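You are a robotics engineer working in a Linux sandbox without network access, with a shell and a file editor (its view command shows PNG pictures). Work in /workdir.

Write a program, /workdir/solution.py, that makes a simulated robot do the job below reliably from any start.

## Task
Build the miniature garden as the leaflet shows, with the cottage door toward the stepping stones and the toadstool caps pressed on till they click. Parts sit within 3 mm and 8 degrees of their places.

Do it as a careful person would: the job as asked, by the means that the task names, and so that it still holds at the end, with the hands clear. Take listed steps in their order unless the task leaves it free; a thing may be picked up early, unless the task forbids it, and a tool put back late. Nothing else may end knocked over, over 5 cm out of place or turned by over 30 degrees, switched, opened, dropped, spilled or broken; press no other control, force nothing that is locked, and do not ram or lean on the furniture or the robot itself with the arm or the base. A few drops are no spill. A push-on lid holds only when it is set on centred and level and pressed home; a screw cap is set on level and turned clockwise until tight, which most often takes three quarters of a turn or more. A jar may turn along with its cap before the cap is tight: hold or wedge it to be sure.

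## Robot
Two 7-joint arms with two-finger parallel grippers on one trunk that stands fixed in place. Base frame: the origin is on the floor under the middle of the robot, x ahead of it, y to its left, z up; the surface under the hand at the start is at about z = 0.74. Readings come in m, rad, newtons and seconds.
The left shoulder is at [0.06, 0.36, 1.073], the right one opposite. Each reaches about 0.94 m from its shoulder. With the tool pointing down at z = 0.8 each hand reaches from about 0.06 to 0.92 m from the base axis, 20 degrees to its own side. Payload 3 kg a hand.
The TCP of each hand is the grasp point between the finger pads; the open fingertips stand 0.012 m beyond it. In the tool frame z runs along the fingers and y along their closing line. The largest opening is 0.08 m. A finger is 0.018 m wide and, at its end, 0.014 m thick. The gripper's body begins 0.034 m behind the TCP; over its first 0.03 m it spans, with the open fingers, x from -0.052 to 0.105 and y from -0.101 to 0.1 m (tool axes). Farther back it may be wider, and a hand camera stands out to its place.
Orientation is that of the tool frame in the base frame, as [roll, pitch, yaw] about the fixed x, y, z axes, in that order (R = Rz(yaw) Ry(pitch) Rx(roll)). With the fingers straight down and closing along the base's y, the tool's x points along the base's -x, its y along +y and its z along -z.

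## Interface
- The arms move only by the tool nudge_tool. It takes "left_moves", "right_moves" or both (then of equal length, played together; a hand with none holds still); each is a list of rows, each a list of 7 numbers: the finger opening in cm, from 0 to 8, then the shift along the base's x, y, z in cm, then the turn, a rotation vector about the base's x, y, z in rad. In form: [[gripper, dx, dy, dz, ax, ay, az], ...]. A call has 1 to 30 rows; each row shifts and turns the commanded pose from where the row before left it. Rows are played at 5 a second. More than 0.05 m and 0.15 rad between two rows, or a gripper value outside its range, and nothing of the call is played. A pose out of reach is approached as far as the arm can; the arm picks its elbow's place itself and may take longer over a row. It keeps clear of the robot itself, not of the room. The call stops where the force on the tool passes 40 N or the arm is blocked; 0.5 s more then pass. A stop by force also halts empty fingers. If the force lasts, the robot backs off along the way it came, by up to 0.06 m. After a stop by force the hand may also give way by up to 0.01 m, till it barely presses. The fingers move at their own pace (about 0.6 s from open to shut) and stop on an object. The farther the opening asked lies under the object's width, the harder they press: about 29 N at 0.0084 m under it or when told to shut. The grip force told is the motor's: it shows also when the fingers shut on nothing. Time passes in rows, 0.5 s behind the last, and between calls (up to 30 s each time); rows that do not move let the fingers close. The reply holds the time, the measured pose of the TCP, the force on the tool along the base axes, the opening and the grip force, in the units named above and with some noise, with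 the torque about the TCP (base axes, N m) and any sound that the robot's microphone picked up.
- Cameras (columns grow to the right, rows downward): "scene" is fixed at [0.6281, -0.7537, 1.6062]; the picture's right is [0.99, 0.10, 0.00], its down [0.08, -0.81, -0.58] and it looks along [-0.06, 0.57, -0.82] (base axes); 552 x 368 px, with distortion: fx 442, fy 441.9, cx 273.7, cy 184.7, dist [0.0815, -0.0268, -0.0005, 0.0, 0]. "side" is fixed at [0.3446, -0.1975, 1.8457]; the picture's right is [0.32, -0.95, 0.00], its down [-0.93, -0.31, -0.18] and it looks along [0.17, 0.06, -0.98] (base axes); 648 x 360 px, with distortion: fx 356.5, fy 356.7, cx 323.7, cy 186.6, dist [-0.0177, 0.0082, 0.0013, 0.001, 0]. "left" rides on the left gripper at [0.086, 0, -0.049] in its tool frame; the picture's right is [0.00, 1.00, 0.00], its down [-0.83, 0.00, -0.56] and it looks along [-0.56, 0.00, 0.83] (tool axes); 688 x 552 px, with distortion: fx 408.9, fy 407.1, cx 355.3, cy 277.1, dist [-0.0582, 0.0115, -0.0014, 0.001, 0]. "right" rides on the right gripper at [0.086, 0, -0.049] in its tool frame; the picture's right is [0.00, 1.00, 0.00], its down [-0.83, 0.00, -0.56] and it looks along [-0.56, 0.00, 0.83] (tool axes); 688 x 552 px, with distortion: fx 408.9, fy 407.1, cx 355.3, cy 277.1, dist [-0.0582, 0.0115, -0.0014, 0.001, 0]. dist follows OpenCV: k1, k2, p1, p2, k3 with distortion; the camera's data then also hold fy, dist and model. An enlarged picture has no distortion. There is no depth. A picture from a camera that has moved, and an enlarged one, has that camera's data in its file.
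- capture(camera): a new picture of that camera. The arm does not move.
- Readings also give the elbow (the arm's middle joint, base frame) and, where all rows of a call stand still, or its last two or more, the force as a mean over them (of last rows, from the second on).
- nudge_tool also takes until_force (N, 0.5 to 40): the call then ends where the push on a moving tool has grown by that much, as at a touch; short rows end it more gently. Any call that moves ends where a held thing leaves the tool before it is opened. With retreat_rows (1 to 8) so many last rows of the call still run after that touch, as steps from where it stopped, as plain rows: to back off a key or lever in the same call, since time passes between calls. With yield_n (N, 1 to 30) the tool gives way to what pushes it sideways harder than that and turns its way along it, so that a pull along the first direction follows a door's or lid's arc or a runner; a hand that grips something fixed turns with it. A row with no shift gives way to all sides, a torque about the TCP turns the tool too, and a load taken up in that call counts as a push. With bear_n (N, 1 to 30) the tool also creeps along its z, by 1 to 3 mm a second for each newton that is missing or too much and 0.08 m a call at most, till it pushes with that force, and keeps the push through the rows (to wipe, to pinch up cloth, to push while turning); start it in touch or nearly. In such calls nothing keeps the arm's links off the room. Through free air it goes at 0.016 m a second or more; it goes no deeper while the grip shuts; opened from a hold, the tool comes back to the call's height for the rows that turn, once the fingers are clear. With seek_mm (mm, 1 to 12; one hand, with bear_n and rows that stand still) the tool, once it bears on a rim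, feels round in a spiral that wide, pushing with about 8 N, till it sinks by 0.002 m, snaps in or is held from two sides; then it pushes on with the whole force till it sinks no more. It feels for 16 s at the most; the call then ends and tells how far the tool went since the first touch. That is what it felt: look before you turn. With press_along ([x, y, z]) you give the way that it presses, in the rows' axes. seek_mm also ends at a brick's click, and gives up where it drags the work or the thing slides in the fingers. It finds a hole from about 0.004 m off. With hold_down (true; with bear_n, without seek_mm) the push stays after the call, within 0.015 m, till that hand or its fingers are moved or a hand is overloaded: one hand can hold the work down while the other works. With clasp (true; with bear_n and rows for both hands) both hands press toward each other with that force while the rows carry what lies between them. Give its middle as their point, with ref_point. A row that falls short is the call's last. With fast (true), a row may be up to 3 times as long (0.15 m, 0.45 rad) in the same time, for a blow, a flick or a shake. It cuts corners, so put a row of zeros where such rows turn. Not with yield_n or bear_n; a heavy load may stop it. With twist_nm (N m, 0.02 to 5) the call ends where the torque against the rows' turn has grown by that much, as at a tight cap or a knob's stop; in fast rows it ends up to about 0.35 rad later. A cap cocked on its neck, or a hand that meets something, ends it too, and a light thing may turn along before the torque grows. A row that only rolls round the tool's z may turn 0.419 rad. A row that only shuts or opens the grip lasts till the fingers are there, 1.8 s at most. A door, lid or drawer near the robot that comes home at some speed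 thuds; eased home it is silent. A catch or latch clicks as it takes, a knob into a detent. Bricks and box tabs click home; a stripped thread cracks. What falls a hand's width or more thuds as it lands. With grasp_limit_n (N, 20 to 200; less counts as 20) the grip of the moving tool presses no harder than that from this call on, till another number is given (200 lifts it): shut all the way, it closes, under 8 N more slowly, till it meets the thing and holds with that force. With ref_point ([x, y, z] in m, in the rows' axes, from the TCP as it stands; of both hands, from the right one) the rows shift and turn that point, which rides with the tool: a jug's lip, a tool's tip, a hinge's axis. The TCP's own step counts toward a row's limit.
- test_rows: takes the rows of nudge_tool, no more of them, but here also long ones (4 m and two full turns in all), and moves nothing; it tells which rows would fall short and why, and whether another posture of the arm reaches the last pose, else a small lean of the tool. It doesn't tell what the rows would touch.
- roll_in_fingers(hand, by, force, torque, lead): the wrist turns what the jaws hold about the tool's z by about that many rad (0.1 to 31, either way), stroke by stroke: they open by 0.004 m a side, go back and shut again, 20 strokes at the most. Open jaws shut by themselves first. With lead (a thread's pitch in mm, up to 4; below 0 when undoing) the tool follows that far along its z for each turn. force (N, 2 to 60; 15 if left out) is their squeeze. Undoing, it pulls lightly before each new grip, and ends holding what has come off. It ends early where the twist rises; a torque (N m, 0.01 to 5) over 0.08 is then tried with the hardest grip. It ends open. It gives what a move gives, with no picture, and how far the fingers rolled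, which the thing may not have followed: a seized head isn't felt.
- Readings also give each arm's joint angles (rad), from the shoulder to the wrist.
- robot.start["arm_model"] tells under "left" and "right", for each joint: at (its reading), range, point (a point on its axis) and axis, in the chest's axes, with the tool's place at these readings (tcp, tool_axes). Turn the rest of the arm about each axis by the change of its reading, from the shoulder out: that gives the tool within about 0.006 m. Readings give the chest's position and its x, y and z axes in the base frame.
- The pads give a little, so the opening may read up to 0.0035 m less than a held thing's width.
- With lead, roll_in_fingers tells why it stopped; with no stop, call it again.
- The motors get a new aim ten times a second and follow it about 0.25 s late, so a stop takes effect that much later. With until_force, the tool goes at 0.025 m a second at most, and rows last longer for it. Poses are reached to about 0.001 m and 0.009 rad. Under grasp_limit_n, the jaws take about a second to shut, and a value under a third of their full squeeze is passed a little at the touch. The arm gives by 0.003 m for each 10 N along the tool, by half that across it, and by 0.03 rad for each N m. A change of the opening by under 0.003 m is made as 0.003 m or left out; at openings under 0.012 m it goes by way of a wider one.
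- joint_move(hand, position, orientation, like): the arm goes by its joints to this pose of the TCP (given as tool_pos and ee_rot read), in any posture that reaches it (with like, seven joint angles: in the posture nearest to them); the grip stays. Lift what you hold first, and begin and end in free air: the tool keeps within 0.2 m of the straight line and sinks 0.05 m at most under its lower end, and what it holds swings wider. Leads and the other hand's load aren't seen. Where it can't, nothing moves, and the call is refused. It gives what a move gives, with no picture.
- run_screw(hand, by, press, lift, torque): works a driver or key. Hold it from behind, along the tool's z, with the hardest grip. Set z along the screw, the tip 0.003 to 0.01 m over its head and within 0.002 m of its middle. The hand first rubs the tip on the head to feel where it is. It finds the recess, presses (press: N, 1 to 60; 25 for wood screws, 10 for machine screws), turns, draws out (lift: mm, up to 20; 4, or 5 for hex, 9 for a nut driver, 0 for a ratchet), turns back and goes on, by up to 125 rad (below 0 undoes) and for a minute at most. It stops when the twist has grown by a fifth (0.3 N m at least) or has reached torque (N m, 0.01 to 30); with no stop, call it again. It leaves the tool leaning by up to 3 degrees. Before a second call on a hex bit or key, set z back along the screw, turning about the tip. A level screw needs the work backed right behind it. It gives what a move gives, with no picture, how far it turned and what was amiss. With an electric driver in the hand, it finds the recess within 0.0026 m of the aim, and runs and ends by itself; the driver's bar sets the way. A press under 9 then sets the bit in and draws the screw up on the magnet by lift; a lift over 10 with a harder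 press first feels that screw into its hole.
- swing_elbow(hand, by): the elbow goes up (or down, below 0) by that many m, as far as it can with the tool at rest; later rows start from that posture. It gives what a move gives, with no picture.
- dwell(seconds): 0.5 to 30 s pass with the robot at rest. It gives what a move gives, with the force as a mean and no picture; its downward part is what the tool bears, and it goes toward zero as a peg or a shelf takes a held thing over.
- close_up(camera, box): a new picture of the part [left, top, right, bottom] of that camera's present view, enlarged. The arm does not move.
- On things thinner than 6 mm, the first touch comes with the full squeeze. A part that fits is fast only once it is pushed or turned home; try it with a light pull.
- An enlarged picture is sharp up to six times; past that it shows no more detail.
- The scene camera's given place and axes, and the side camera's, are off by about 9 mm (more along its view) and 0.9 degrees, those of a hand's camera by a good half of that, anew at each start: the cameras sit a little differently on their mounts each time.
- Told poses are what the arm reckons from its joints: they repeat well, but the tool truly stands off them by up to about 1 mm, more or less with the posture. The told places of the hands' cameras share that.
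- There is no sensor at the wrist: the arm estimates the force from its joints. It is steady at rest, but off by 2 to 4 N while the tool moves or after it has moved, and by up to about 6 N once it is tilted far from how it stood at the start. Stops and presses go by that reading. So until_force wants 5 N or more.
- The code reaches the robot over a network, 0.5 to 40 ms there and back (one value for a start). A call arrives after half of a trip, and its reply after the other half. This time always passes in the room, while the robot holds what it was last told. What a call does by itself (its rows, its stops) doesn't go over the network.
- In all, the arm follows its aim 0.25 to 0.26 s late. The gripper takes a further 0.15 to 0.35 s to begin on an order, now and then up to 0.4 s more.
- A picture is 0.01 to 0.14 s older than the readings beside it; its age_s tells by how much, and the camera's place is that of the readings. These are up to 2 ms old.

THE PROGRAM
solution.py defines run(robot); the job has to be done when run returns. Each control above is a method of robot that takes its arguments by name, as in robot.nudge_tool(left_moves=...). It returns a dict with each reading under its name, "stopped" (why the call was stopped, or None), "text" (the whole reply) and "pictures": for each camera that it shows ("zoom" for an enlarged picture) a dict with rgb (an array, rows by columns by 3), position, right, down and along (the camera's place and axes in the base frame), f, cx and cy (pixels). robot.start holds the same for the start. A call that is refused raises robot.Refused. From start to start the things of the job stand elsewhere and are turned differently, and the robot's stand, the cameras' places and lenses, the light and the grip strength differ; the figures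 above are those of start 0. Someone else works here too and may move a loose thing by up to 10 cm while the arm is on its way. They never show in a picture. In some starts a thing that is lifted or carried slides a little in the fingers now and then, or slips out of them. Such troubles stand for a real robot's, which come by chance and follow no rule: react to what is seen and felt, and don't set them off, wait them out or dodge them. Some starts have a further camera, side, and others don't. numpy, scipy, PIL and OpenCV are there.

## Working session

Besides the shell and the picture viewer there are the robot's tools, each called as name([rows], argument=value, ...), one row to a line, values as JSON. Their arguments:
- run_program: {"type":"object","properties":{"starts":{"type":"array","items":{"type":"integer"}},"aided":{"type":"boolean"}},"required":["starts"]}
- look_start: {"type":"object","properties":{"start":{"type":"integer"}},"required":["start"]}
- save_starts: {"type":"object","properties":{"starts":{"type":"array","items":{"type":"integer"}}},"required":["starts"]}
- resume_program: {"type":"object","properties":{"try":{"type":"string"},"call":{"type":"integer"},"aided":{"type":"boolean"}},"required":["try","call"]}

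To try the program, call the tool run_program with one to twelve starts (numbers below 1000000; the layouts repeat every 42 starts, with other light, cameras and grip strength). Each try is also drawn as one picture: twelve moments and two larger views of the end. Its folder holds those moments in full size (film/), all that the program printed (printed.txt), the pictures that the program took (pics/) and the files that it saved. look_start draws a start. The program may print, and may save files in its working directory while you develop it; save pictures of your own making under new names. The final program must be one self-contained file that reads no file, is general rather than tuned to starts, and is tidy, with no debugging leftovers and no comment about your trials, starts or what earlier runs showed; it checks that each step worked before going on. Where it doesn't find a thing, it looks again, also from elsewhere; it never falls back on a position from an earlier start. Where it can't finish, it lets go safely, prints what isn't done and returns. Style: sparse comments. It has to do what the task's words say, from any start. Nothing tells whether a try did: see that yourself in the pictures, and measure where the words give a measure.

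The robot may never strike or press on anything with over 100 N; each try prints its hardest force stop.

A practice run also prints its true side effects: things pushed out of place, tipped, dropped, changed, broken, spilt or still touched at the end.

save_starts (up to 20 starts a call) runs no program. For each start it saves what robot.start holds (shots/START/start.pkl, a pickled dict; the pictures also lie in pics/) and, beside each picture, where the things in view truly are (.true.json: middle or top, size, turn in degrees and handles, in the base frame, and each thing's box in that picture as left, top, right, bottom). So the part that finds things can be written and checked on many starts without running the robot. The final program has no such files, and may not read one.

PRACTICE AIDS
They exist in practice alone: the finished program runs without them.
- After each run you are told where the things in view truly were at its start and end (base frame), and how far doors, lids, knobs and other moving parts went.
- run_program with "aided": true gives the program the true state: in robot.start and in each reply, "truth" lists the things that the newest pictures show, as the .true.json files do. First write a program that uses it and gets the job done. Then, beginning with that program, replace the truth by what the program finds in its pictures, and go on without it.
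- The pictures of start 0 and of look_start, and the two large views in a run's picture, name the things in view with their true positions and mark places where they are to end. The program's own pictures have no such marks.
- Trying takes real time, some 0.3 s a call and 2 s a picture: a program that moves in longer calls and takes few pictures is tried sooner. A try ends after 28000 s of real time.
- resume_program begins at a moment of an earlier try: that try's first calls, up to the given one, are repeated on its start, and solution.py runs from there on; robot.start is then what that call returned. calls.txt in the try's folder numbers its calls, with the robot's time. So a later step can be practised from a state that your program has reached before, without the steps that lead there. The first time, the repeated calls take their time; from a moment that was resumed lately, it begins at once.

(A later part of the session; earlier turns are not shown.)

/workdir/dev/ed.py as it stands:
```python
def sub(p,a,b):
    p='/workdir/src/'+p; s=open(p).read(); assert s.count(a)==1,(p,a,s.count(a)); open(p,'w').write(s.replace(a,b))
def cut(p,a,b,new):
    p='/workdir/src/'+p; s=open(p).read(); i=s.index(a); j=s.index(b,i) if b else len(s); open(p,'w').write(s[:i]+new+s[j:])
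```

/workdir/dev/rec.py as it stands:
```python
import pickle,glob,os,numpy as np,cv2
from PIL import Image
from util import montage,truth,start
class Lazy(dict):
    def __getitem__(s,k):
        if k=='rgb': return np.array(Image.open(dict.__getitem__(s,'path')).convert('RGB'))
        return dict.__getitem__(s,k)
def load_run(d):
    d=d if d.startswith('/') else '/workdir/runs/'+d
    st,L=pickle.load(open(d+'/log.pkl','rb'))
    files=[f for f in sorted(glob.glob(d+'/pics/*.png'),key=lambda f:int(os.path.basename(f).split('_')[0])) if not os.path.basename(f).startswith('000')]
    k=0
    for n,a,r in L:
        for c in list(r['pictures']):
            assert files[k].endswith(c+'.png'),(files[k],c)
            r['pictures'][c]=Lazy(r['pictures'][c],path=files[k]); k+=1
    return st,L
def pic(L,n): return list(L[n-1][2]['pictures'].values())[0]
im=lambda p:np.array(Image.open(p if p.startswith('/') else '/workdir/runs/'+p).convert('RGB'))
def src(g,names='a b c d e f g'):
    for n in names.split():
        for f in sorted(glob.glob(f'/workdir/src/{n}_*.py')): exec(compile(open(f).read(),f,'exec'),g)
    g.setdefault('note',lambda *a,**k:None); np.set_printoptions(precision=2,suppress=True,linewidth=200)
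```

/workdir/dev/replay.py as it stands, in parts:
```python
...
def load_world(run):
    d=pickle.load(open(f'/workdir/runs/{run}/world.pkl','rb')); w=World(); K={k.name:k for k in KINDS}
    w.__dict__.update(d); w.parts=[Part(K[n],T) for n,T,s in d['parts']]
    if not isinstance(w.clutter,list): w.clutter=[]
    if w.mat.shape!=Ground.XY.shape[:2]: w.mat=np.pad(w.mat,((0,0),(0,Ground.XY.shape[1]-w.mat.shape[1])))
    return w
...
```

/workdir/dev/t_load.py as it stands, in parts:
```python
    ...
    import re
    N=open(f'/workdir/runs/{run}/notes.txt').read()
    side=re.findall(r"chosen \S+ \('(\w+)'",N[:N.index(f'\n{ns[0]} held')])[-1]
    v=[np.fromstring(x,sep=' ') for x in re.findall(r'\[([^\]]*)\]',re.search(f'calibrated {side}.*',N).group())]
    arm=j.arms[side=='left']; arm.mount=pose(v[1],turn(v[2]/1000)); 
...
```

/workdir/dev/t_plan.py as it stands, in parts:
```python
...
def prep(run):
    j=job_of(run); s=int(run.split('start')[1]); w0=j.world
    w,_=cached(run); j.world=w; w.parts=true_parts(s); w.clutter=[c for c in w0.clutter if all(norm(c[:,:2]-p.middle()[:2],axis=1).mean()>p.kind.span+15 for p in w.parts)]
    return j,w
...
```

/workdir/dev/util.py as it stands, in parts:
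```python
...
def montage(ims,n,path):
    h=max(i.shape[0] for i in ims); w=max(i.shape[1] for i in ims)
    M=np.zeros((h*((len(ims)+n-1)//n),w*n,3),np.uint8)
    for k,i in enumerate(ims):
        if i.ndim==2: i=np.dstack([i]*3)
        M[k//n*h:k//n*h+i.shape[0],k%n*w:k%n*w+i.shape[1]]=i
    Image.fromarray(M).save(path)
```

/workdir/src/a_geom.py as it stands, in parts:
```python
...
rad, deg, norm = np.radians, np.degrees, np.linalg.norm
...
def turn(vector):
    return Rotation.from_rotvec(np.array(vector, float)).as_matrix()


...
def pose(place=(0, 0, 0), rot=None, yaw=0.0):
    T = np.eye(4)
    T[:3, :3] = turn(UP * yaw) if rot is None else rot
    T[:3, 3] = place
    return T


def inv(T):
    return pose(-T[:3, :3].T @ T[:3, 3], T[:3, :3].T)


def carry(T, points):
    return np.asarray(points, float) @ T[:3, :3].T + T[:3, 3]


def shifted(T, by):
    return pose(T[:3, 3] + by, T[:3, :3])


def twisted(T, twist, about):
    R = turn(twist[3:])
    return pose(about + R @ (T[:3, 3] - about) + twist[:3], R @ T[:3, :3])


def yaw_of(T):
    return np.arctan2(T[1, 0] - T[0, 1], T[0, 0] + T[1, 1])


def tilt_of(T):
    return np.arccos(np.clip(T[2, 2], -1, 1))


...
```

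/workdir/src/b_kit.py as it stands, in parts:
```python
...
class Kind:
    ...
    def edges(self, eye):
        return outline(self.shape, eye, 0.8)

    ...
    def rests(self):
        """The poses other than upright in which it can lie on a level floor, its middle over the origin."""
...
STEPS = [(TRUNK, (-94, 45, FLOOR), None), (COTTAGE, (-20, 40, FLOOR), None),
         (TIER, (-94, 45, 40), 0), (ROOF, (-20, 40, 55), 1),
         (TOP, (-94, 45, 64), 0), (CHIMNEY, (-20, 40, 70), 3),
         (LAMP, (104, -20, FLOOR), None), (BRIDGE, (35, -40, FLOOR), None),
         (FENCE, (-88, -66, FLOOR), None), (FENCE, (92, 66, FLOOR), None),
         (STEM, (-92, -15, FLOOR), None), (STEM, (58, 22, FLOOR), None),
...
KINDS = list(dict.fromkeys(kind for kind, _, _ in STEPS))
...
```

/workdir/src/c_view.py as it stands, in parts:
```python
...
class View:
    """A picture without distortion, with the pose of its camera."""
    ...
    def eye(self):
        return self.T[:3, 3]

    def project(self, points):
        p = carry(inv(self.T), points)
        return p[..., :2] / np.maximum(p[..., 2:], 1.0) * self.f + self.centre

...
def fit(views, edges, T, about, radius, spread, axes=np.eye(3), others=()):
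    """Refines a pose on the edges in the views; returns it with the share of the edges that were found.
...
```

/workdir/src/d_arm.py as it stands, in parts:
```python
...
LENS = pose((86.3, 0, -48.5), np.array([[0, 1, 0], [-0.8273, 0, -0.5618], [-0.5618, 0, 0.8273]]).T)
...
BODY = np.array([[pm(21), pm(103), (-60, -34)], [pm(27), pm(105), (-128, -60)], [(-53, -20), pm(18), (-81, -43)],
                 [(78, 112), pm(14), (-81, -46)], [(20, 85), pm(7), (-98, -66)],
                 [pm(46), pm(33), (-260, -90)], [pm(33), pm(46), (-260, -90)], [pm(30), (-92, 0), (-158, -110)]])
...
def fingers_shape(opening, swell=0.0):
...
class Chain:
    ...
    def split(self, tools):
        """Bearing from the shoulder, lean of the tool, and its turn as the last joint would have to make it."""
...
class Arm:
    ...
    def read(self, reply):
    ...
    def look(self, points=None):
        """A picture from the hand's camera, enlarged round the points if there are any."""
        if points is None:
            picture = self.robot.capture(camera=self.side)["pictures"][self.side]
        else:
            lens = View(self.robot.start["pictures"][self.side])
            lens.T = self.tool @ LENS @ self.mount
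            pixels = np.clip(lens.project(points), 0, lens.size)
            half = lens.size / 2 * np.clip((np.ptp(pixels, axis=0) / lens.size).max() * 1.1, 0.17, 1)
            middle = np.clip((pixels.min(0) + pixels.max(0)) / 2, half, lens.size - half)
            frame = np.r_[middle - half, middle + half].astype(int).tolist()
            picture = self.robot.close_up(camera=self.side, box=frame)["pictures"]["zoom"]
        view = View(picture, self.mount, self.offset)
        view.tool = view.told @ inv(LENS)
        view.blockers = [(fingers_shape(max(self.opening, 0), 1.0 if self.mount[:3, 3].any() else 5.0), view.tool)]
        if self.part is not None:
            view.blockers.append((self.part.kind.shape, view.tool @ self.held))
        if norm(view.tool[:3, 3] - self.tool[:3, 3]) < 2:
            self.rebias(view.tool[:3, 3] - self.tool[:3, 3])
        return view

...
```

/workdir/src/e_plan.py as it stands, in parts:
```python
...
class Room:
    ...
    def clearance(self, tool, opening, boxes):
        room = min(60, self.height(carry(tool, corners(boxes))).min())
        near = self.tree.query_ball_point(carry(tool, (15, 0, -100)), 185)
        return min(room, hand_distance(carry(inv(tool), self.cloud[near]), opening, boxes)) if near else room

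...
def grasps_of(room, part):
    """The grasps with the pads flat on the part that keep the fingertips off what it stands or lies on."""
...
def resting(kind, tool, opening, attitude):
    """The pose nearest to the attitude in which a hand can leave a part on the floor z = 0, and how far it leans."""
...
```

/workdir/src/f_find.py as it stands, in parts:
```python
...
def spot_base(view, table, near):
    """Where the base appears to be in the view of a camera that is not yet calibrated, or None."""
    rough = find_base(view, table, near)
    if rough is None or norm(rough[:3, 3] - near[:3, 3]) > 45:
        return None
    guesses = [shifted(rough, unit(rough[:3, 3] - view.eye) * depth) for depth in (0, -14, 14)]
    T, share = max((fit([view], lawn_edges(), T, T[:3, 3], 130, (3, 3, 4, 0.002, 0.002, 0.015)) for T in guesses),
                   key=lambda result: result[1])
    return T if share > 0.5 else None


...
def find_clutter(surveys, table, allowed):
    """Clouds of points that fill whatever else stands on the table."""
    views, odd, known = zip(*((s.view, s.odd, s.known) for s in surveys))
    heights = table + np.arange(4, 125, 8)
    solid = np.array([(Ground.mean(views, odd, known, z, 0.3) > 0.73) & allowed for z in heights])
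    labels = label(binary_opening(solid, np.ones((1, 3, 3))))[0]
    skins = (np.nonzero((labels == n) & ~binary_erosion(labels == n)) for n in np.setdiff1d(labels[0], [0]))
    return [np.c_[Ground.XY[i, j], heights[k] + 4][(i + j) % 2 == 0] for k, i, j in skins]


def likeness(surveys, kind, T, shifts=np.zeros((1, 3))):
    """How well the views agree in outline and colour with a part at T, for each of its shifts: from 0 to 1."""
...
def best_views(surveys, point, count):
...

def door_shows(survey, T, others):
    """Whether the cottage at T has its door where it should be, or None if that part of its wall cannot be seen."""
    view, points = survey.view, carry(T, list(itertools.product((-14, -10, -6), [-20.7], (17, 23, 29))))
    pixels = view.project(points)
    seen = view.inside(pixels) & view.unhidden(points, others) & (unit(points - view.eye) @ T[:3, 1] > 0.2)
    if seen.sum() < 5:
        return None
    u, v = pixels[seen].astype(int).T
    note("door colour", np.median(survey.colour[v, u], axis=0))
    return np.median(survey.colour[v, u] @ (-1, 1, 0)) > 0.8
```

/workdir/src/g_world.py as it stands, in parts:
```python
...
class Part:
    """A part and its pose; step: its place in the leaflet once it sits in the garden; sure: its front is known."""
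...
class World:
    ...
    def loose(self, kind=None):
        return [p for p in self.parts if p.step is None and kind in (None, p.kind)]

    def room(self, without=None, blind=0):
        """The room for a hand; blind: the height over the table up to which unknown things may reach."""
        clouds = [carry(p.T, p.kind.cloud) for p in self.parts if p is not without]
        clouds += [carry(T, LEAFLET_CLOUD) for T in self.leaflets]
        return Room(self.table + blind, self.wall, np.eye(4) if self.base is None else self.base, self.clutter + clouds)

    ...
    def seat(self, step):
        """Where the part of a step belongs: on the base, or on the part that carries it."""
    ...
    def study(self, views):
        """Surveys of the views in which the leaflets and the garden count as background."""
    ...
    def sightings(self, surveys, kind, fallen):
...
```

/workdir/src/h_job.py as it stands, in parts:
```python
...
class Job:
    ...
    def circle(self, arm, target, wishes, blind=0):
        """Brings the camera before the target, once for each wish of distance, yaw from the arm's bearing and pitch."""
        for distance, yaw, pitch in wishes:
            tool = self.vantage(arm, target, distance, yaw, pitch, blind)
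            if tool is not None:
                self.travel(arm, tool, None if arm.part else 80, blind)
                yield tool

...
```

```bash
cd /workdir; f(){ grep -vE "^[0-9]+ (lawn|leaflet|base|hover|stopped|swing)" runs/$1/notes.txt | sed -n "/STEP $2 /,/STEP $3 /p" | sed -n '/DROP/,$p' | sed 's/array//g; s/np.float64//g' | cut -c1-150 | head -$4; }; echo S2; f 014_start2 2 3 12; echo S7;  f 014_start7 2 3 12; echo S5;  f 014_start5 9 10 48; echo S13; f 014_start13 13 14 36
```

```text
S2
177 DROP lower fir tier [ 722.85 -149.01  865.75] 852.25 [(([677., -98., 773.]), 7)]
177 MISHAP the right arm was stopped: the held thing left the tool
184 sighting lower fir tier [677.91 -96.2  764.36] 104.06 177.38 1.11
184 sighting lower fir tier [678.4  -96.32 765.78] 102.16 177.72 1.15
184 sighting lower fir tier [678.62 -95.9  757.57] 9.62 0.0 1.15
184 sighting lower fir tier [678.62 -95.9  757.57] 9.62 0.0 1.15
184 sighting lower fir tier [676.47 -96.93 757.26] 5.36 0.0 1.12
184 chosen 0.06 ('right', ([678.62, -95.9 , 757.57]), (52, 10.5, 0, 0, 0))
186 refit lower fir tier [678.52 -95.73 757.97] [-0.09  0.17  0.4 ] [ 0.    0.   -0.49] 0.51
186 MISHAP the lower fir tier is not where it was
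192 sighting lower fir tier [677.03 -98.82 766.11] 179.73 135.99 1.09
192 sighting lower fir tier [678.69 -96.19 757.44] 12.76 0.0 1.07
S7
116 DROP lower fir tier [569.66   1.5  850.46] 832.76 [(([542.,  73., 761.]), 22)]
116 MISHAP the left arm was stopped: the held thing left the tool
123 sighting lower fir tier [542.97  73.74 764.28] 6.08 135.19 1.11
123 sighting lower fir tier [542.97  73.74 764.28] 6.08 135.19 1.11
123 sighting lower fir tier [540.68  70.08 740.03] 22.3 0.0 1.06
123 sighting lower fir tier [541.7   71.39 756.95] 20.08 0.0 1.07
123 chosen inf None
127 refit lower fir tier [540.99  73.9  763.9 ] [-1.99  0.16 -0.38] [ 0.22 -0.73  3.3 ] 0.51
127 MISHAP the lower fir tier is not where it was
133 sighting lower fir tier [535.17  74.68 765.54] 97.11 135.13 1.14
133 sighting lower fir tier [540.39  72.22 762.9 ] -120.35 177.06 1.21
133 sighting lower fir tier [458.72 272.72 764.88] -49.97 133.52 1.04
S5
289 DROP picket fence [486.42 -88.23 813.97] 819.67 [(([589.,   8., 768.]), 0), (([ 508., -143.,  745.]), 98)]
289 MISHAP the right arm was stopped: the held thing left the tool
296 sighting picket fence [ 521.62 -131.11  747.23] -49.5 98.4 1.5
296 chosen inf None
302 refit picket fence [ 521.84 -130.86  746.42] [ 0.23  0.26 -0.8 ] [ 0.21 -0.05  0.19] 0.92
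302 chosen 42.21 ('left', ([ 521.84, -130.86,  746.42]), (54, 20, 90, 0, 0))
305 refit picket fence [ 521.63 -130.46  746.3 ] [-0.21  0.39 -0.13] [-0.28 -0.1   0.1 ] 0.95
308 grip 52.8 54 [-0.2  2.8 -0.9] [ 0.47 -0.1  -0.09]
310 held [-0.49 -0.31  0.1 ] [-0.07  0.44  0.06] tilt 97.83 0.96
310 stage 38.17 [420.    10.   744.57] 32.0
315 down [ 0.24  0.04 -2.31] [-1.2  4.5  5.5] 
324 sighting picket fence [412.72   9.71 746.83] -90.08 97.45 1.51
324 chosen inf None
328 refit picket fence [412.37  10.11 747.19] [-0.35  0.4   0.36] [ 0.55 -1.25  0.31] 0.9
328 chosen 43.05 ('left', ([412.37,  10.11, 747.19]), (54, 20, 90, 0, 0))
330 refit picket fence [412.43  10.02 746.27] [ 0.06 -0.09 -0.92] [-0.45  0.58 -0.17] 0.95
333 grip 52.8 54 [-0.3  1.7  0.6] [ 0.33 -0.31 -0.25]
335 held [-0.48 -0.2   0.37] [0.   0.18 0.19] tilt 98.61 0.95
335 stage 38.17 [420.    10.   744.94] 32.0
338 down [-0.09 -0.02 -2.39] [-0.7  3.8  4.7] 
347 sighting picket fence [410.62   9.75 746.3 ] -90.04 96.92 1.52
347 chosen inf None
351 refit picket fence [410.8    9.9  747.05] [0.18 0.16 0.75] [ 0.64 -1.76  0.38] 0.92
351 chosen 43.06 ('left', ([410.8 ,   9.9 , 747.05]), (54, 20, 90, 0, 0))
353 refit picket fence [411.01   9.89 746.41] [ 0.22 -0.02 -0.64] [-0.35  0.55 -0.11] 0.95
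356 grip 52.8 54 [ 1.1  2.9 -0.8] [ 0.57  0.29 -0.44]
358 held [-0.45  0.33  0.46] [-0.03  0.21  0.21] tilt 98.14 0.95
358 stage 38.17 [420.    10.   744.99] 32.0
361 down [-0.1  -0.31 -2.61] [-1.1  2.4  6. ] 
370 sighting picket fence [410.71   9.08 746.11] -89.82 96.9 1.51
370 chosen inf None
374 refit picket fence [410.85   9.46 746.96] [0.14 0.39 0.85] [ 0.45 -1.85  0.28] 0.92
374 chosen 43.13 ('left', ([410.85,   9.46, 746.96]), (54, 20, 95, 0, 0))
376 refit picket fence [410.58   9.29 746.46] [-0.27 -0.17 -0.5 ] [-0.08  0.44 -0.02] 0.96
379 grip 52.8 54 [-1.5  2.2  0.8] [-0.39 -0.52  0.26]
381 held [-0.08 -0.46 -0.17] [0.07 0.55 0.14] tilt 97.79 0.95
381 stage 38.78 [420.    10.   743.25] 40.0
384 down [ 1.17 -0.69 -0.52] [2.8 1.1 3. ] 
393 sighting picket fence [411.38   9.43 746.23] -90.22 97.0 1.5
393 chosen inf None
397 refit picket fence [411.27   9.77 747.4 ] [-0.12  0.34  1.17] [ 0.75 -1.6   0.38] 0.91
397 chosen 43.03 ('left', ([411.27,   9.77, 747.4 ]), (54, 20, 90, 0, 0))
399 refit picket fence [411.67  10.11 746.43] [ 0.4   0.34 -0.98] [-0.56  0.34 -0.09] 0.96
399 MISHAP the picket fence needs another grasp
399 chosen inf None
403 refit picket fence [411.61   9.76 746.42] [-0.06 -0.34 -0.01] [ 0.02  0.15 -0.09] 0.89
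403 chosen 42.93 ('left', ([411.61,   9.76, 746.42]), (54, 20, 95, 0, 0))
405 refit picket fence [411.6    9.82 746.52] [-0.01  0.06  0.11] [ 0.05 -0.25  0.13] 0.95
S13
393 DROP toadstool cap [460.63   0.54 860.3 ] 869.4 [(([497.,  -1., 768.]), 171), (([ 361., -118.,  788.]), 0)]
393 MISHAP the right arm was stopped: the held thing left the tool
400 sighting toadstool cap [499.93  -1.43 775.96] -66.73 171.83 1.62
400 chosen inf None
404 refit toadstool cap [499.75  -1.21 775.89] [-0.18  0.22 -0.07] [ 0.08  0.71 -1.75] 0.95
404 chosen 44.35 ('right', ([499.75,  -1.21, 775.89]), (32, 10.5, 155, 0, 0))
406 refit toadstool cap [499.19  -1.19 776.43] [-0.56  0.03  0.54] [-0.73  0.05 -4.3 ] 0.95
409 grip 31.7 32 [ 0.6  0.9 -0.8] [ 0.33 -0.05 -0.3 ]
412 held [-1.69 -0.37  2.11] [ 0.17  8.01 -0.15] tilt 163.72 0.73
412 stage 38.39 [630.    40.   759.01] 92.0
415 down [ 0.96 -0.33 -2.67] [ 1.3  1.2 -2.1] 
424 sighting toadstool cap [617.32  57.4  757.75] 164.57 175.75 1.66
424 chosen inf None
429 refit toadstool cap [617.19  57.56 758.11] [-0.12  0.17  0.36] [-2.71  2.3   0.84] 0.96
429 chosen 40.15 ('left', ([617.19,  57.56, 758.11]), (32, 10.5, 165, 0, 0))
431 refit toadstool cap [616.81  57.29 757.57] [-0.38 -0.27 -0.54] [-0.41  0.61 -6.04] 0.96
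434 grip 31.3 32 [1.5 0.3 0.1] [-0.23  0.33  0.88]
436 held [ 0.03 -0.3  -0.84] [ 0.42  0.57 -0.3 ] tilt 179.0 0.9
436 stage 39.05 [600.    70.   758.23] 115.99
439 down [ 1.27 -0.27  0.07] [-0.4  1.8  8.9] snap
448 sighting toadstool cap [582.34  61.97 758.11] 65.82 172.84 1.41
448 chosen inf None
452 refit toadstool cap [582.28  62.21 758.3 ] [-0.06  0.25  0.19] [ 3.61 -2.35  6.31] 0.69
452 chosen 40.36 ('left', ([582.28,  62.21, 758.3 ]), (32, 10.5, 150, 0, 0))
455 refit toadstool cap [581.89  62.37 757.93] [-0.39  0.16 -0.37] [2.56 0.25 4.14] 0.6
455 MISHAP the toadstool cap is not where it was
461 sighting toadstool cap [582.43  62.07 757.92] 54.45 174.14 1.38
461 chosen inf None
465 refit toadstool cap [582.14  62.38 758.77] [-0.3   0.31  0.85] [ 2.92 -2.1   1.62] 0.71
465 chosen 40.32 ('left', ([582.14,  62.38, 758.77]), (32, 10.5, 165, 0, 0))
468 refit toadstool cap [582.45  61.96 758.66] [ 0.31 -0.43 -0.1 ] [ 3.31 -0.26  3.13] 0.67
471 grip 31.7 32 [ 1.4 -0.7  1.2] [-0.26 -0.12 -0.54]
474 held [-5.44  0.28  4.13] [ 0.31  9.25 -0.43] tilt 167.88 0.74
474 stage 38.73 [600.    70.   758.07] 99.99
478 down [-0.   -0.04 -3.67] [ 0.5 -0.8  0. ] snap
487 sighting toadstool cap [580.49  58.01 757.51] 133.8 176.72 1.7
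```

```bash
cd /workdir; f(){ grep -vE "^[0-9]+ (lawn|leaflet|base|hover|stopped|swing)" runs/$1/notes.txt | sed -n "/STEP $2 /,/STEP $3 /p" | sed 's/array//g; s/np.float64//g' | cut -c1-140 | head -$4; }; echo S2; f 014_start2 0 1 40 | grep -vE "refit|sighting"; echo S12;  f 014_start12 1 2 30;  f 014_start12 8 9 22; echo S7; f 014_start7 1 2 14
```

```text
S2
38 STEP 0 fir trunk
38 chosen 0.31 ('right', ([524.15,  71.74, 740.3 ]), (8, 41, 0, 0, 0))
44 grip 7.3 8 [-0.8  0.5  0.2] [ 0.45 -0.16  0.76]
46 held [-0.43 -0.48  0.36] [ 0.1  -0.68 -0.02] tilt 0.81 0.96
50 DROP fir trunk [ 720.76 -150.07  845.36] 849.46 [(([647., -33., 747.]), 91)]
50 MISHAP the right arm was stopped: the held thing left the tool
57 chosen inf None
63 chosen 38.3 ('left', ([651.01, -65.51, 747.39]), (8, 41, 95, 0, 0))
69 grip 6.4 8 [-0.8 -1.   2.7] [-0.   -0.94  0.54]
71 held [-0.14 -0.39  0.12] [ 0.07 -0.38 -0.17] tilt 91.37 0.91
71 stage 37.29 [510.    10.   745.05] 20.0
74 down [ 0.36 -1.49 -2.96] [-1.8 -5.5  1.6] 
83 chosen inf None
88 chosen 8.15 ('left', ([501.35,   0.26, 747.8 ]), (8, 41, 80, 0, 0))
94 grip 6.4 8 [ 1.1 -0.5  2. ] [ 0.09 -0.73  0.69]
96 held [-0.83 -0.93 -0.78] [ 0.11 -0.89 -0.05] tilt 92.27 0.93
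96 stage 3.85 [510.   -20.   743.44] 4.0
101 down [ 0.04  0.05 -3.2 ] [-2.6 -5.1  1.5] 
110 chosen 0.31 ('right', ([509.77, -19.43, 739.8 ]), (8, 41, 0, 0, 0))
116 grip 7.3 8 [ 0.2  1.2 -0.1] [ 0.64  0.79 -0.31]
118 held [-0.54  0.14  0.19] [ 0.19 -0.67  0.03] tilt 0.74 0.96
121 held [ 0.12  0.03 -0.07] [-0.06  0.02 -0.01] tilt 0.51 0.95
123 down [ 0.98  0.47 -0.81] [-3.  -0.2  8. ] 
127 STEP 1 cottage
S12
54 STEP 1 cottage
56 door colour [-0.61  0.78 -0.7 ]
56 chosen inf None
60 refit cottage [936.34 354.41 739.23] [ 0.08  0.13 -0.01] [-0.   -0.   -0.14] 0.89
60 chosen inf None
60 pinch 3.59 ('left', (48.57254677401215), (58.57254677401215), (3.4929570349007317), ([-24.09,  -8.92,  36.95, -24.09,  -8.92, 136.95]))
63 refit cottage [936.59 353.88 739.71] [ 0.24 -0.53  0.49] [0.   0.   0.22] 0.97
66 grip 41.8 48.57 [-0.5  0.2  1. ] [-1.23 -0.83 -0.44]
67 stage 0.95 [480. -50. 740.] 0.0
70 down [ 0.48 -0.66 -0.15] [0.6 0.8 6.9] 
79 sighting cottage [483.   -43.74 738.72] -138.77 0.0 1.56
81 door colour [-0.66  0.85 -0.97]
81 chosen 0.22 ('left', ([482.84, -43.59, 739.31]), (40, 30, 0, 0, 270))
83 refit cottage [482.87 -43.51 739.26] [ 0.03  0.08 -0.05] [ 0.   -0.    0.05] 0.95
86 grip 39.5 40 [1.6 0.1 1.3] [0.25 0.27 0.6 ]
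88 held [ 0.21  0.12 -0.13] [0.06 0.46 0.1 ] tilt 0.46 0.87
89 MISHAP the left arm was stopped: stopped in row 9 (left hand): the held thing left the tool; the commanded pose is now the measured one
96 sighting cottage [ 574.23 -344.13  760.32] -28.25 90.81 0.85
96 sighting cottage [ 926.66 -337.03  760.96] 138.81 90.38 0.81
96 sighting cottage [ 578.07 -333.87  759.66] 150.0 88.48 0.83
96 sighting cottage [ 582.8  -322.34  760.82] 157.9 90.18 0.82
96 sighting cottage [661.97 -28.93 757.  ] -165.35 0.0 1.45
102 chosen inf None
107 refit cottage [661.96 -28.74 757.03] [-0.01  0.19  0.03] [ 0.   -0.    0.06] 0.91
107 chosen 0.07 ('right', ([661.96, -28.74, 757.03]), (40, 30, 0, 0, 270))
109 refit cottage [662.2  -28.46 757.19] [0.23 0.28 0.17] [ 0.   -0.   -0.01] 0.93
112 grip 39.5 40 [0.  1.1 1.4] [ 0.03  0.21 -0.12]
114 held [ 0.17  0.36 -0.24] [ 0.08  0.32 -0.08] tilt 0.36 0.94
114 stage 0.05 [480. -50. 740.] 0.0
117 down [ 0.63  0.77 -0.25] [-1.6 -0.6  8.8] 
443 STEP 8 picket fence
443 chosen 11.78 ('right', ([ 590.11, -312.89,  739.39]), (54, 25, 20, 0, 0))
445 refit picket fence [ 589.65 -312.47  739.73] [-0.46  0.43  0.34] [ 0.    0.   -0.13] 0.97
448 grip 53.5 54 [1.1 1.3 0.5] [-0.58  0.34 -0.39]
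450 held [ 0.54  0.97 -0.36] [-0.25 -0.05  0.04] tilt 0.33 0.99
450 stage 0.19 [450. -20. 740.] 0.0
453 MISHAP the picket fence left the hand
461 sighting picket fence [477.93 -16.93 739.4 ] 9.01 0.0 1.53
461 chosen 14.5 ('left', ([477.93, -16.93, 739.4 ]), (54, 25, 20, 0, 0))
464 refit picket fence [478.13 -17.1  739.83] [ 0.21 -0.18  0.43] [0.   0.   0.09] 0.97
467 grip 53.2 54 [ 1.  -0.4 -0.2] [-0.53  0.18 -0.08]
469 held [ 0.33 -0.4  -0.45] [0.04 0.3  0.17] tilt 0.35 0.97
469 stage 0.06 [480. -50. 740.] 0.0
472 down [-0.16 -0.64 -0.03] [0.  2.  6.9] 
481 sighting picket fence [478.98 -50.57 739.92] 8.71 0.0 1.38
481 chosen 8.37 ('left', ([478.98, -50.57, 739.92]), (54, 25, 0, 0, 0))
483 refit picket fence [479.59 -50.44 740.1 ] [0.6  0.13 0.18] [0. 0. 0.] 0.94
486 grip 53.2 54 [ 0.8 -0.3  0.3] [0.49 0.36 0.12]
488 held [0.24 0.68 0.08] [ 0.01 -0.04  0.13] tilt 0.09 0.98
491 held [ 0.04 -0.    0.  ] [0.   0.18 0.08] tilt 0.23 0.97
493 down [-0.12 -0.31 -0.32] [-0.5  0.4 -0.2] 
497 refit picket fence [750.31  88.75 750.23] [-0.13 -0.48 -0.1 ] [0.06 0.11 0.41] 0.95
S7
54 STEP 1 cottage
61 chosen inf None
66 refit cottage [937.75 272.88 739.4 ] [0.15 0.49 0.25] [-0.   -0.    0.26] 0.92
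66 chosen inf None
66 pinch 7.08 ('left', (57.0170985306213), (67.0170985306213), (4.954000961333418), ([-23.35,  25.3 ,  28.98, -75.25,  81.51,  93.38]))
70 refit cottage [937.32 273.26 739.39] [-0.43  0.38 -0.01] [-0.    0.   -0.14] 0.95
73 grip 39.7 57.02 [-1.7  2.6  2.9] [ 0.44 -0.59  0.6 ]
74 stage 1.01 [630. 100. 740.] 0.0
77 down [ 0.61 -0.21 -0.39] [-3.2 -0.4  9.6] 
86 sighting cottage [629.05  85.99 738.96] 76.08 0.0 1.68
88 door colour [-0.1  -0.05  0.22]
88 chosen 0.17 ('left', ([628.7 ,  86.31, 739.4 ]), (40, 30, 0, 0, 270))
90 refit cottage [628.97  86.08 739.45] [ 0.27 -0.24  0.05] [-0.   0.  -0.3] 0.9
93 grip 39.7 40 [ 0.8 -0.1  3.3] [ 0.1  -0.12  0.47]
```

```bash
cd /workdir/dev; cat > t_lie.py <<'E'
from t_plan import *
j,w=prep('012_start3'); w.parts=[]; w.base=pose((520,-300,740))
for kind in KINDS:
    for T in kind.rests():
        p=Part(kind,pose((560,100,740),yaw=0.3)@T); w.parts=[p]; room=w.room(p); res=[]
        G=grasps_of(room,p); tools=np.array([p.T@g.tool for g in G])
        if not len(G): print(kind.name,deg(tilt_of(T)).round(),'no grasps'); continue
        for g,t in zip(G,tools):
            if room.clearance(t,g.opening,BODY)>2:
                res.append((deg(resting(kind,g.tool,g.release,np.eye(3))[1]),g.family[:3],round(deg(np.arccos(-t[2,2]))),np.sign(t[2,0])))
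        print(kind.name,deg(tilt_of(T)).round(),'tip',deg(kind.tipping).round(),[tuple(map(str,r)) for r in sorted(res)[:2]])
E
python3 t_lie.py | sed "s/'//g"
```

```text
fir trunk 91.0 tip 17.0 [(0.0, (8, 41, 65), 26, -1.0), (0.0, (8, 41, 70), 21, -1.0)]
fir trunk 180.0 tip 17.0 [(104.0, (8, 41, -125), 55, 1.0), (104.0, (8, 41, -125), 55, 1.0)]
cottage 90.0 tip 45.0 [(0.0, (48, 30, -35), 55, 1.0), (0.0, (48, 30, 60), 30, -1.0)]
cottage 90.0 tip 45.0 [(0.0, (48, 30, -35), 55, 1.0), (0.0, (48, 30, 60), 30, -1.0)]
cottage 89.0 tip 45.0 [(0.0, (40, 30, -35), 54, 1.0), (0.0, (40, 30, -30), 59, 1.0)]
cottage 89.0 tip 45.0 [(0.0, (40, 30, -35), 54, 1.0), (0.0, (40, 30, -30), 59, 1.0)]
cottage 45.0 tip 45.0 [(0.0, (48, 30, -35), 10, 1.0), (0.0, (48, 30, -30), 15, 1.0)]
cottage 180.0 tip 45.0 [(96.00000000000001, (48, 30, -125), 55, 1.0), (96.00000000000001, (48, 30, -125), 55, 1.0)]
lower fir tier 180.0 tip 71.0 [(96.00000000000001, (52, 10.5, -130), 50, 1.0), (96.00000000000001, (52, 10.5, -130), 50, 1.0)]
lower fir tier 135.0 tip 71.0 [(44.0, (52, 10.5, 105), 30, -1.0), (48.00000000000001, (52, 10.5, 110), 25, -1.0)]
cottage roof 141.0 tip 52.0 [(56.0, (54, 13, 115), 26, -1.0), (56.0, (54, 19, 115), 26, -1.0)]
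cottage roof 90.0 tip 52.0 [(4.0, (50, 11.5, -30), 60, 1.0), (4.0, (50, 11.5, 55), 35, -1.0)]
fir top 119.0 tip 62.0 [(36.0, (38, 10.5, 90), 29, -1.0), (40.0, (38, 10.5, -70), 49, 1.0)]
fir top 180.0 tip 62.0 [(88.0, (38, 10.5, -120), 60, 1.0), (88.0, (38, 10.5, -120), 60, 1.0)]
chimney 87.0 tip 12.0 [(0.0, (14, 28, 60), 27, -1.0), (4.0, (14, 28, -40), 47, 1.0)]
chimney 180.0 tip 12.0 [(104.0, (14, 28, -130), 50, 1.0), (104.0, (14, 28, -130), 50, 1.0)]
lamp post 91.0 tip 12.0 [(0.0, (13, 46, 65), 26, -1.0), (0.0, (13, 46, 70), 21, -1.0)]
lamp post 87.0 no grasps
lamp post 180.0 tip 12.0 [(104.0, (13, 46, -130), 50, 1.0), (104.0, (13, 46, -130), 50, 1.0)]
footbridge 90.0 tip 54.0 [(12.000000000000002, (66, 9, -40), 50, 1.0), (16.0, (66, 9, -45), 45, 1.0)]
footbridge 175.0 tip 54.0 [(88.0, (26, 21, 155), 20, -1.0), (88.0, (26, 26.5, 155), 20, -1.0)]
footbridge 106.0 tip 54.0 [(8.0, (26, 26.5, -45), 61, 1.0), (8.0, (26, 26.5, 70), 36, -1.0)]
footbridge 90.0 tip 54.0 [(0.0, (26, 21, -30), 60, 1.0), (0.0, (26, 21, -25), 65, 1.0)]
picket fence 98.0 tip 24.0 [(16.0, (54, 20, 70), 28, -1.0), (16.0, (54, 25, 75), 23, -1.0)]
picket fence 180.0 tip 24.0 [(68.0, (4, 19, 150), 30, -1.0), (68.0, (4, 19, 150), 30, -1.0)]
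picket fence 92.0 tip 24.0 [(0.0, (4, 19, -30), 62, 1.0), (0.0, (4, 19, -30), 62, 1.0)]
toadstool stem 88.0 tip 27.0 [(4.0, (17, 18.5, 60), 28, -1.0), (8.0, (17, 18.5, -40), 48, 1.0)]
toadstool stem 100.0 tip 27.0 [(20.0, (17, 18.5, -50), 50, 1.0), (20.0, (17, 18.5, 75), 25, -1.0)]
toadstool stem 180.0 tip 27.0 [(119.99999999999999, (17, 18.5, -130), 50, 1.0), (119.99999999999999, (17, 18.5, -130), 50, 1.0)]
toadstool cap 171.0 tip 65.0 [(92.0, (32, 10.5, -120), 51, 1.0), (92.0, (32, 10.5, -120), 51, 1.0)]
toadstool cap 90.0 tip 65.0 [(8.0, (32, 10.5, 60), 30, -1.0), (12.000000000000002, (32, 10.5, -40), 50, 1.0)]
```

```bash
cd /workdir/dev; cat >> replay.py <<'E'
import re
def mounts(run):
    out={}; base0=None
    for l in open(f'/workdir/runs/{run}/notes.txt'):
        if ' calibrated ' in l:
            side=l.split()[2]; v=[np.array(x.split(),float) for x in re.findall(r'\[([^\]]*)\]',l)]
            off=np.r_[0,0,740-v[0][2]] if base0 is None else base0-v[0]
            if base0 is None: base0=v[0]+off
            out[side]=(pose(v[1],turn(v[2]/1000)),off)
    return out
def views_of(run,calls,L=None):
    L=L or load_run(run)[1]; M=mounts(run); V=[]
    for n in calls:
        name,k,r=L[n-1]
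        if name in('capture','close_up') and k['camera'] in M:
            v=View(pic(L,n),*M[k['camera']]); v.tool=v.told@inv(LENS); v.blockers=[(fingers_shape(r[k['camera']+'_opening']*1000,1.0),v.tool)]; V.append(v)
    return V
def world_at(run,step):
    w=load_world(run)
    for s in range(step):
        p=w.loose(STEPS[s][0])[0]; p.T=w.seat(s); p.step=s
    w.parts.remove(w.loose(STEPS[step][0])[-1]); return w
def draw(v,kind,T,pad=50,scale=3):
    c=v.project(carry(T,kind.shape.middle)); r=kind.shape.radius*v.f/norm(T[:3,3]-v.eye)*1.6
    k=150/r; M=np.array([[k,0,150-k*c[0]],[0,k,150-k*c[1]]]); i=cv2.warpAffine(v.rgb,M,(300,300),flags=cv2.INTER_CUBIC)
    for q in v.project(carry(T,kind.edges(carry(inv(T),v.eye))[0]))[::2]: cv2.circle(i,tuple((q*k+M[:,2]).round().astype(int).tolist()),1,(255,0,255),-1)
    return i[::-1,::-1]
E
python3 - <<'E'
from ed import *
sub('f_find.py','''def door_shows(''','''def loosen(surveys, kind, T, rng):
    """The best pose near T of a part that may lean on something, with a score from 0 to 2."""
    near, results = best_views(surveys, carry(T, kind.shape.middle), 3), []
    shifts = np.array(list(itertools.product((-1, 0, 1), repeat=3)))
    for start in (T, pose(carry(T, kind.shape.middle) - kind.shape.middle, yaw=yaw_of(T))):
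        best, score = start, 0
        for size in np.geomspace(0.4, 0.04, 90):
            trial = twisted(best, np.r_[0, 0, 0, rng.normal(0, size, 3)], carry(best, kind.shape.middle))
            scores = likeness(near, kind, trial, shifts * 10 * size)
            if scores.max() > score:
                best, score = shifted(trial, shifts[scores.argmax()] * 10 * size), scores.max()
        for _ in range(2):
            best, share = fit([s.view for s in near], kind.edges, best, carry(best, kind.shape.middle), kind.shape.radius,
                              (0.8, 0.8, 0.8, 0.07, 0.07, 0.07))
        results.append((likeness(near, kind, best)[0] + share, best))
    return max(results, key=lambda result: result[0])


def door_shows(''')
E
cat > t_tilt.py <<'E'
from replay import *
def note(*w,**k):
    if w[0]=='sighting': print(*w)
ims=[]
for run,step,calls in (('014_start2',2,range(178,185)),('014_start7',2,range(117,124))):
    w=world_at(run,step); V=views_of(run,calls); S=w.study(V); kind=STEPS[step][0]
    for score,T in list(w.sightings(S,kind,True))[:4]:
        t=time.time(); s2,T2=loosen(S,kind,T,np.random.default_rng(0))
        print(run,round(score,2),deg(tilt_of(T)).round(),'->',round(s2,2),carry(T2,kind.shape.middle),deg(tilt_of(T2)).round(),round(time.time()-t,1))
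    ims+=[draw(v,kind,T2) for v in V]
montage(ims,3,'/tmp/m.png')
E
python3 t_tilt.py
```

```text
Traceback (most recent call last):
  File "/workdir/dev/t_tilt.py", line 6, in <module>
    w=world_at(run,step); V=views_of(run,calls); S=w.study(V); kind=STEPS[step][0]
                            ~~~~~~~~^^^^^^^^^^^
  File "/workdir/dev/replay.py", line 60, in views_of
    v=View(pic(L,n),*M[k['camera']]); v.tool=v.told@inv(LENS); v.blockers=[(fingers_shape(r[k['camera']+'_opening']*1000,1.0),v.tool)]; V.append(v)
                                                                                          ~^^^^^^^^^^^^^^^^^^^^^^^^
KeyError: 'right_opening'
```

```bash
cd /workdir/dev; python3 - <<'E'
s=open('replay.py').read()
s=s.replace("fingers_shape(r[k['camera']+'_opening']*1000,1.0)","fingers_shape(next(x[2][k['camera']+'_opening'] for x in L[:n][::-1] if k['camera']+'_opening' in x[2])*1000,1.0)")
open('replay.py','w').write(s)
E
python3 t_tilt.py
```

```text
014_start2 1.07 178.0 -> 1.55 [677.41 -97.07 772.51] 8.0 2.6
014_start2 1.15 178.0 -> 1.26 [678.73 -98.15 760.96] 165.0 2.6
014_start2 1.15 0.0 -> 1.56 [677.46 -97.12 772.52] 8.0 2.6
014_start2 1.15 0.0 -> 1.56 [677.46 -97.12 772.52] 8.0 2.7
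014_start7 1.12 135.0 -> 1.53 [539.75  67.78 746.79] 158.0 2.6
014_start7 1.12 135.0 -> 1.53 [539.75  67.78 746.79] 158.0 2.6
014_start7 1.06 0.0 -> 1.62 [542.22  73.04 760.28] 23.0 2.6
014_start7 1.07 0.0 -> 1.62 [542.22  73.04 760.28] 23.0 2.8
```

```bash
cd /workdir/dev; cat > t_false.py <<'E'
from replay import *
for run,step,calls in (('014_start2',2,range(178,185)),('014_start12',1,range(90,97)),('013_start18',7,range(198,205)))[int(sys.argv[1])::2]:
    w=world_at(run,step); w.parts=[p for p in w.parts]; V=views_of(run,calls); S=w.study(V); print(run,len(V))
    for kind in KINDS:
        t=time.time(); F=sorted(w.sightings(S,kind,True),key=lambda s:-s[0])[:2]; t1=time.time()-t
        print('  ',kind.name,round(t1),[(round(float(s),2),round(float(r[0]),2),carry(r[1],kind.shape.middle).round().tolist()) for s,T in F for r in [loosen(S,kind,T,np.random.default_rng(0))]])
E
(python3 t_false.py 0 > /tmp/p1.txt & python3 t_false.py 1 > /tmp/p2.txt; wait); cat /tmp/p1.txt /tmp/p2.txt
```

```text
014_start2 3
   fir trunk 7 []
   cottage 38 [(0.92, 0.85, [708.0, -377.0, 768.0]), (0.87, 0.91, [706.0, -381.0, 760.0])]
   lower fir tier 13 [(1.15, 1.56, [677.0, -97.0, 773.0]), (1.15, 1.56, [677.0, -97.0, 773.0])]
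   cottage roof 12 [(1.4, 1.13, [705.0, 207.0, 761.0]), (1.4, 1.13, [705.0, 207.0, 761.0])]
   fir top 12 [(0.84, 0.84, [696.0, -84.0, 744.0]), (0.82, 0.87, [668.0, -98.0, 776.0])]
   chimney 12 [(1.56, 1.21, [689.0, 104.0, 759.0]), (1.52, 1.31, [690.0, 100.0, 760.0])]
   lamp post 20 [(1.54, 1.53, [774.0, 170.0, 770.0]), (1.33, 1.43, [774.0, 170.0, 770.0])]
   footbridge 32 [(1.2, 0.95, [594.0, -360.0, 755.0]), (1.2, 0.95, [594.0, -360.0, 755.0])]
   picket fence 15 [(1.67, 1.66, [703.0, -370.0, 757.0]), (1.67, 1.66, [703.0, -370.0, 757.0])]
   toadstool stem 27 [(1.25, 1.23, [689.0, 106.0, 758.0]), (1.25, 1.3, [691.0, 150.0, 744.0])]
   toadstool cap 15 [(1.43, 1.37, [700.0, -562.0, 749.0]), (1.43, 1.37, [700.0, -562.0, 749.0])]
013_start18 3
   fir trunk 7 [(0.84, 0.89, [492.0, -141.0, 769.0]), (0.84, 0.89, [492.0, -141.0, 769.0])]
014_start12 3
   fir trunk 9 []
   cottage 54 [(1.46, 1.45, [662.0, -29.0, 783.0]), (1.45, 1.45, [662.0, -29.0, 783.0])]
   lower fir tier 10 [(1.41, 1.39, [753.0, 286.0, 752.0]), (0.93, 1.06, [740.0, 270.0, 762.0])]
   cottage roof 11 [(1.06, 1.02, [611.0, 165.0, 753.0]), (0.92, 1.08, [610.0, 163.0, 756.0])]
   fir top 8 [(1.0, 0.91, [752.0, 284.0, 761.0]), (0.83, 0.92, [735.0, 280.0, 759.0])]
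   chimney 20 [(1.13, 1.13, [991.0, -346.0, 743.0]), (1.08, 1.0, [557.0, -345.0, 742.0])]
   lamp post 21 []
   footbridge 44 [(1.21, 1.24, [834.0, -278.0, 757.0]), (1.18, 1.27, [834.0, -279.0, 756.0])]
   picket fence 21 [(1.53, 1.54, [589.0, -315.0, 758.0]), (1.49, 1.52, [590.0, -314.0, 758.0])]
   toadstool stem 35 [(1.45, 1.45, [755.0, 186.0, 761.0]), (1.45, 1.45, [755.0, 186.0, 761.0])]
   toadstool cap 18 [(1.49, 1.49, [759.0, -178.0, 748.0]), (1.49, 1.49, [759.0, -178.0, 748.0])]Traceback (most recent call last):
  File "/workdir/dev/t_false.py", line 6, in <module>
    print('  ',kind.name,round(t1),[(round(float(s),2),round(float(r[0]),2),carry(r[1],kind.shape.middle).round().tolist()) for s,T in F for r in [loosen(S,kind,T,np.random.default_rng(0))]])
                                                                                                                                                   ~~~~~~^^^^^^^^^^^^^^^^^^^^^^^^^^^^^^^^^^^
  File "/workdir/src/f_find.py", line 233, in loosen
    if scores.max() > score:
       ^^^^^^^^^^
AttributeError: 'float' object has no attribute 'max'
```

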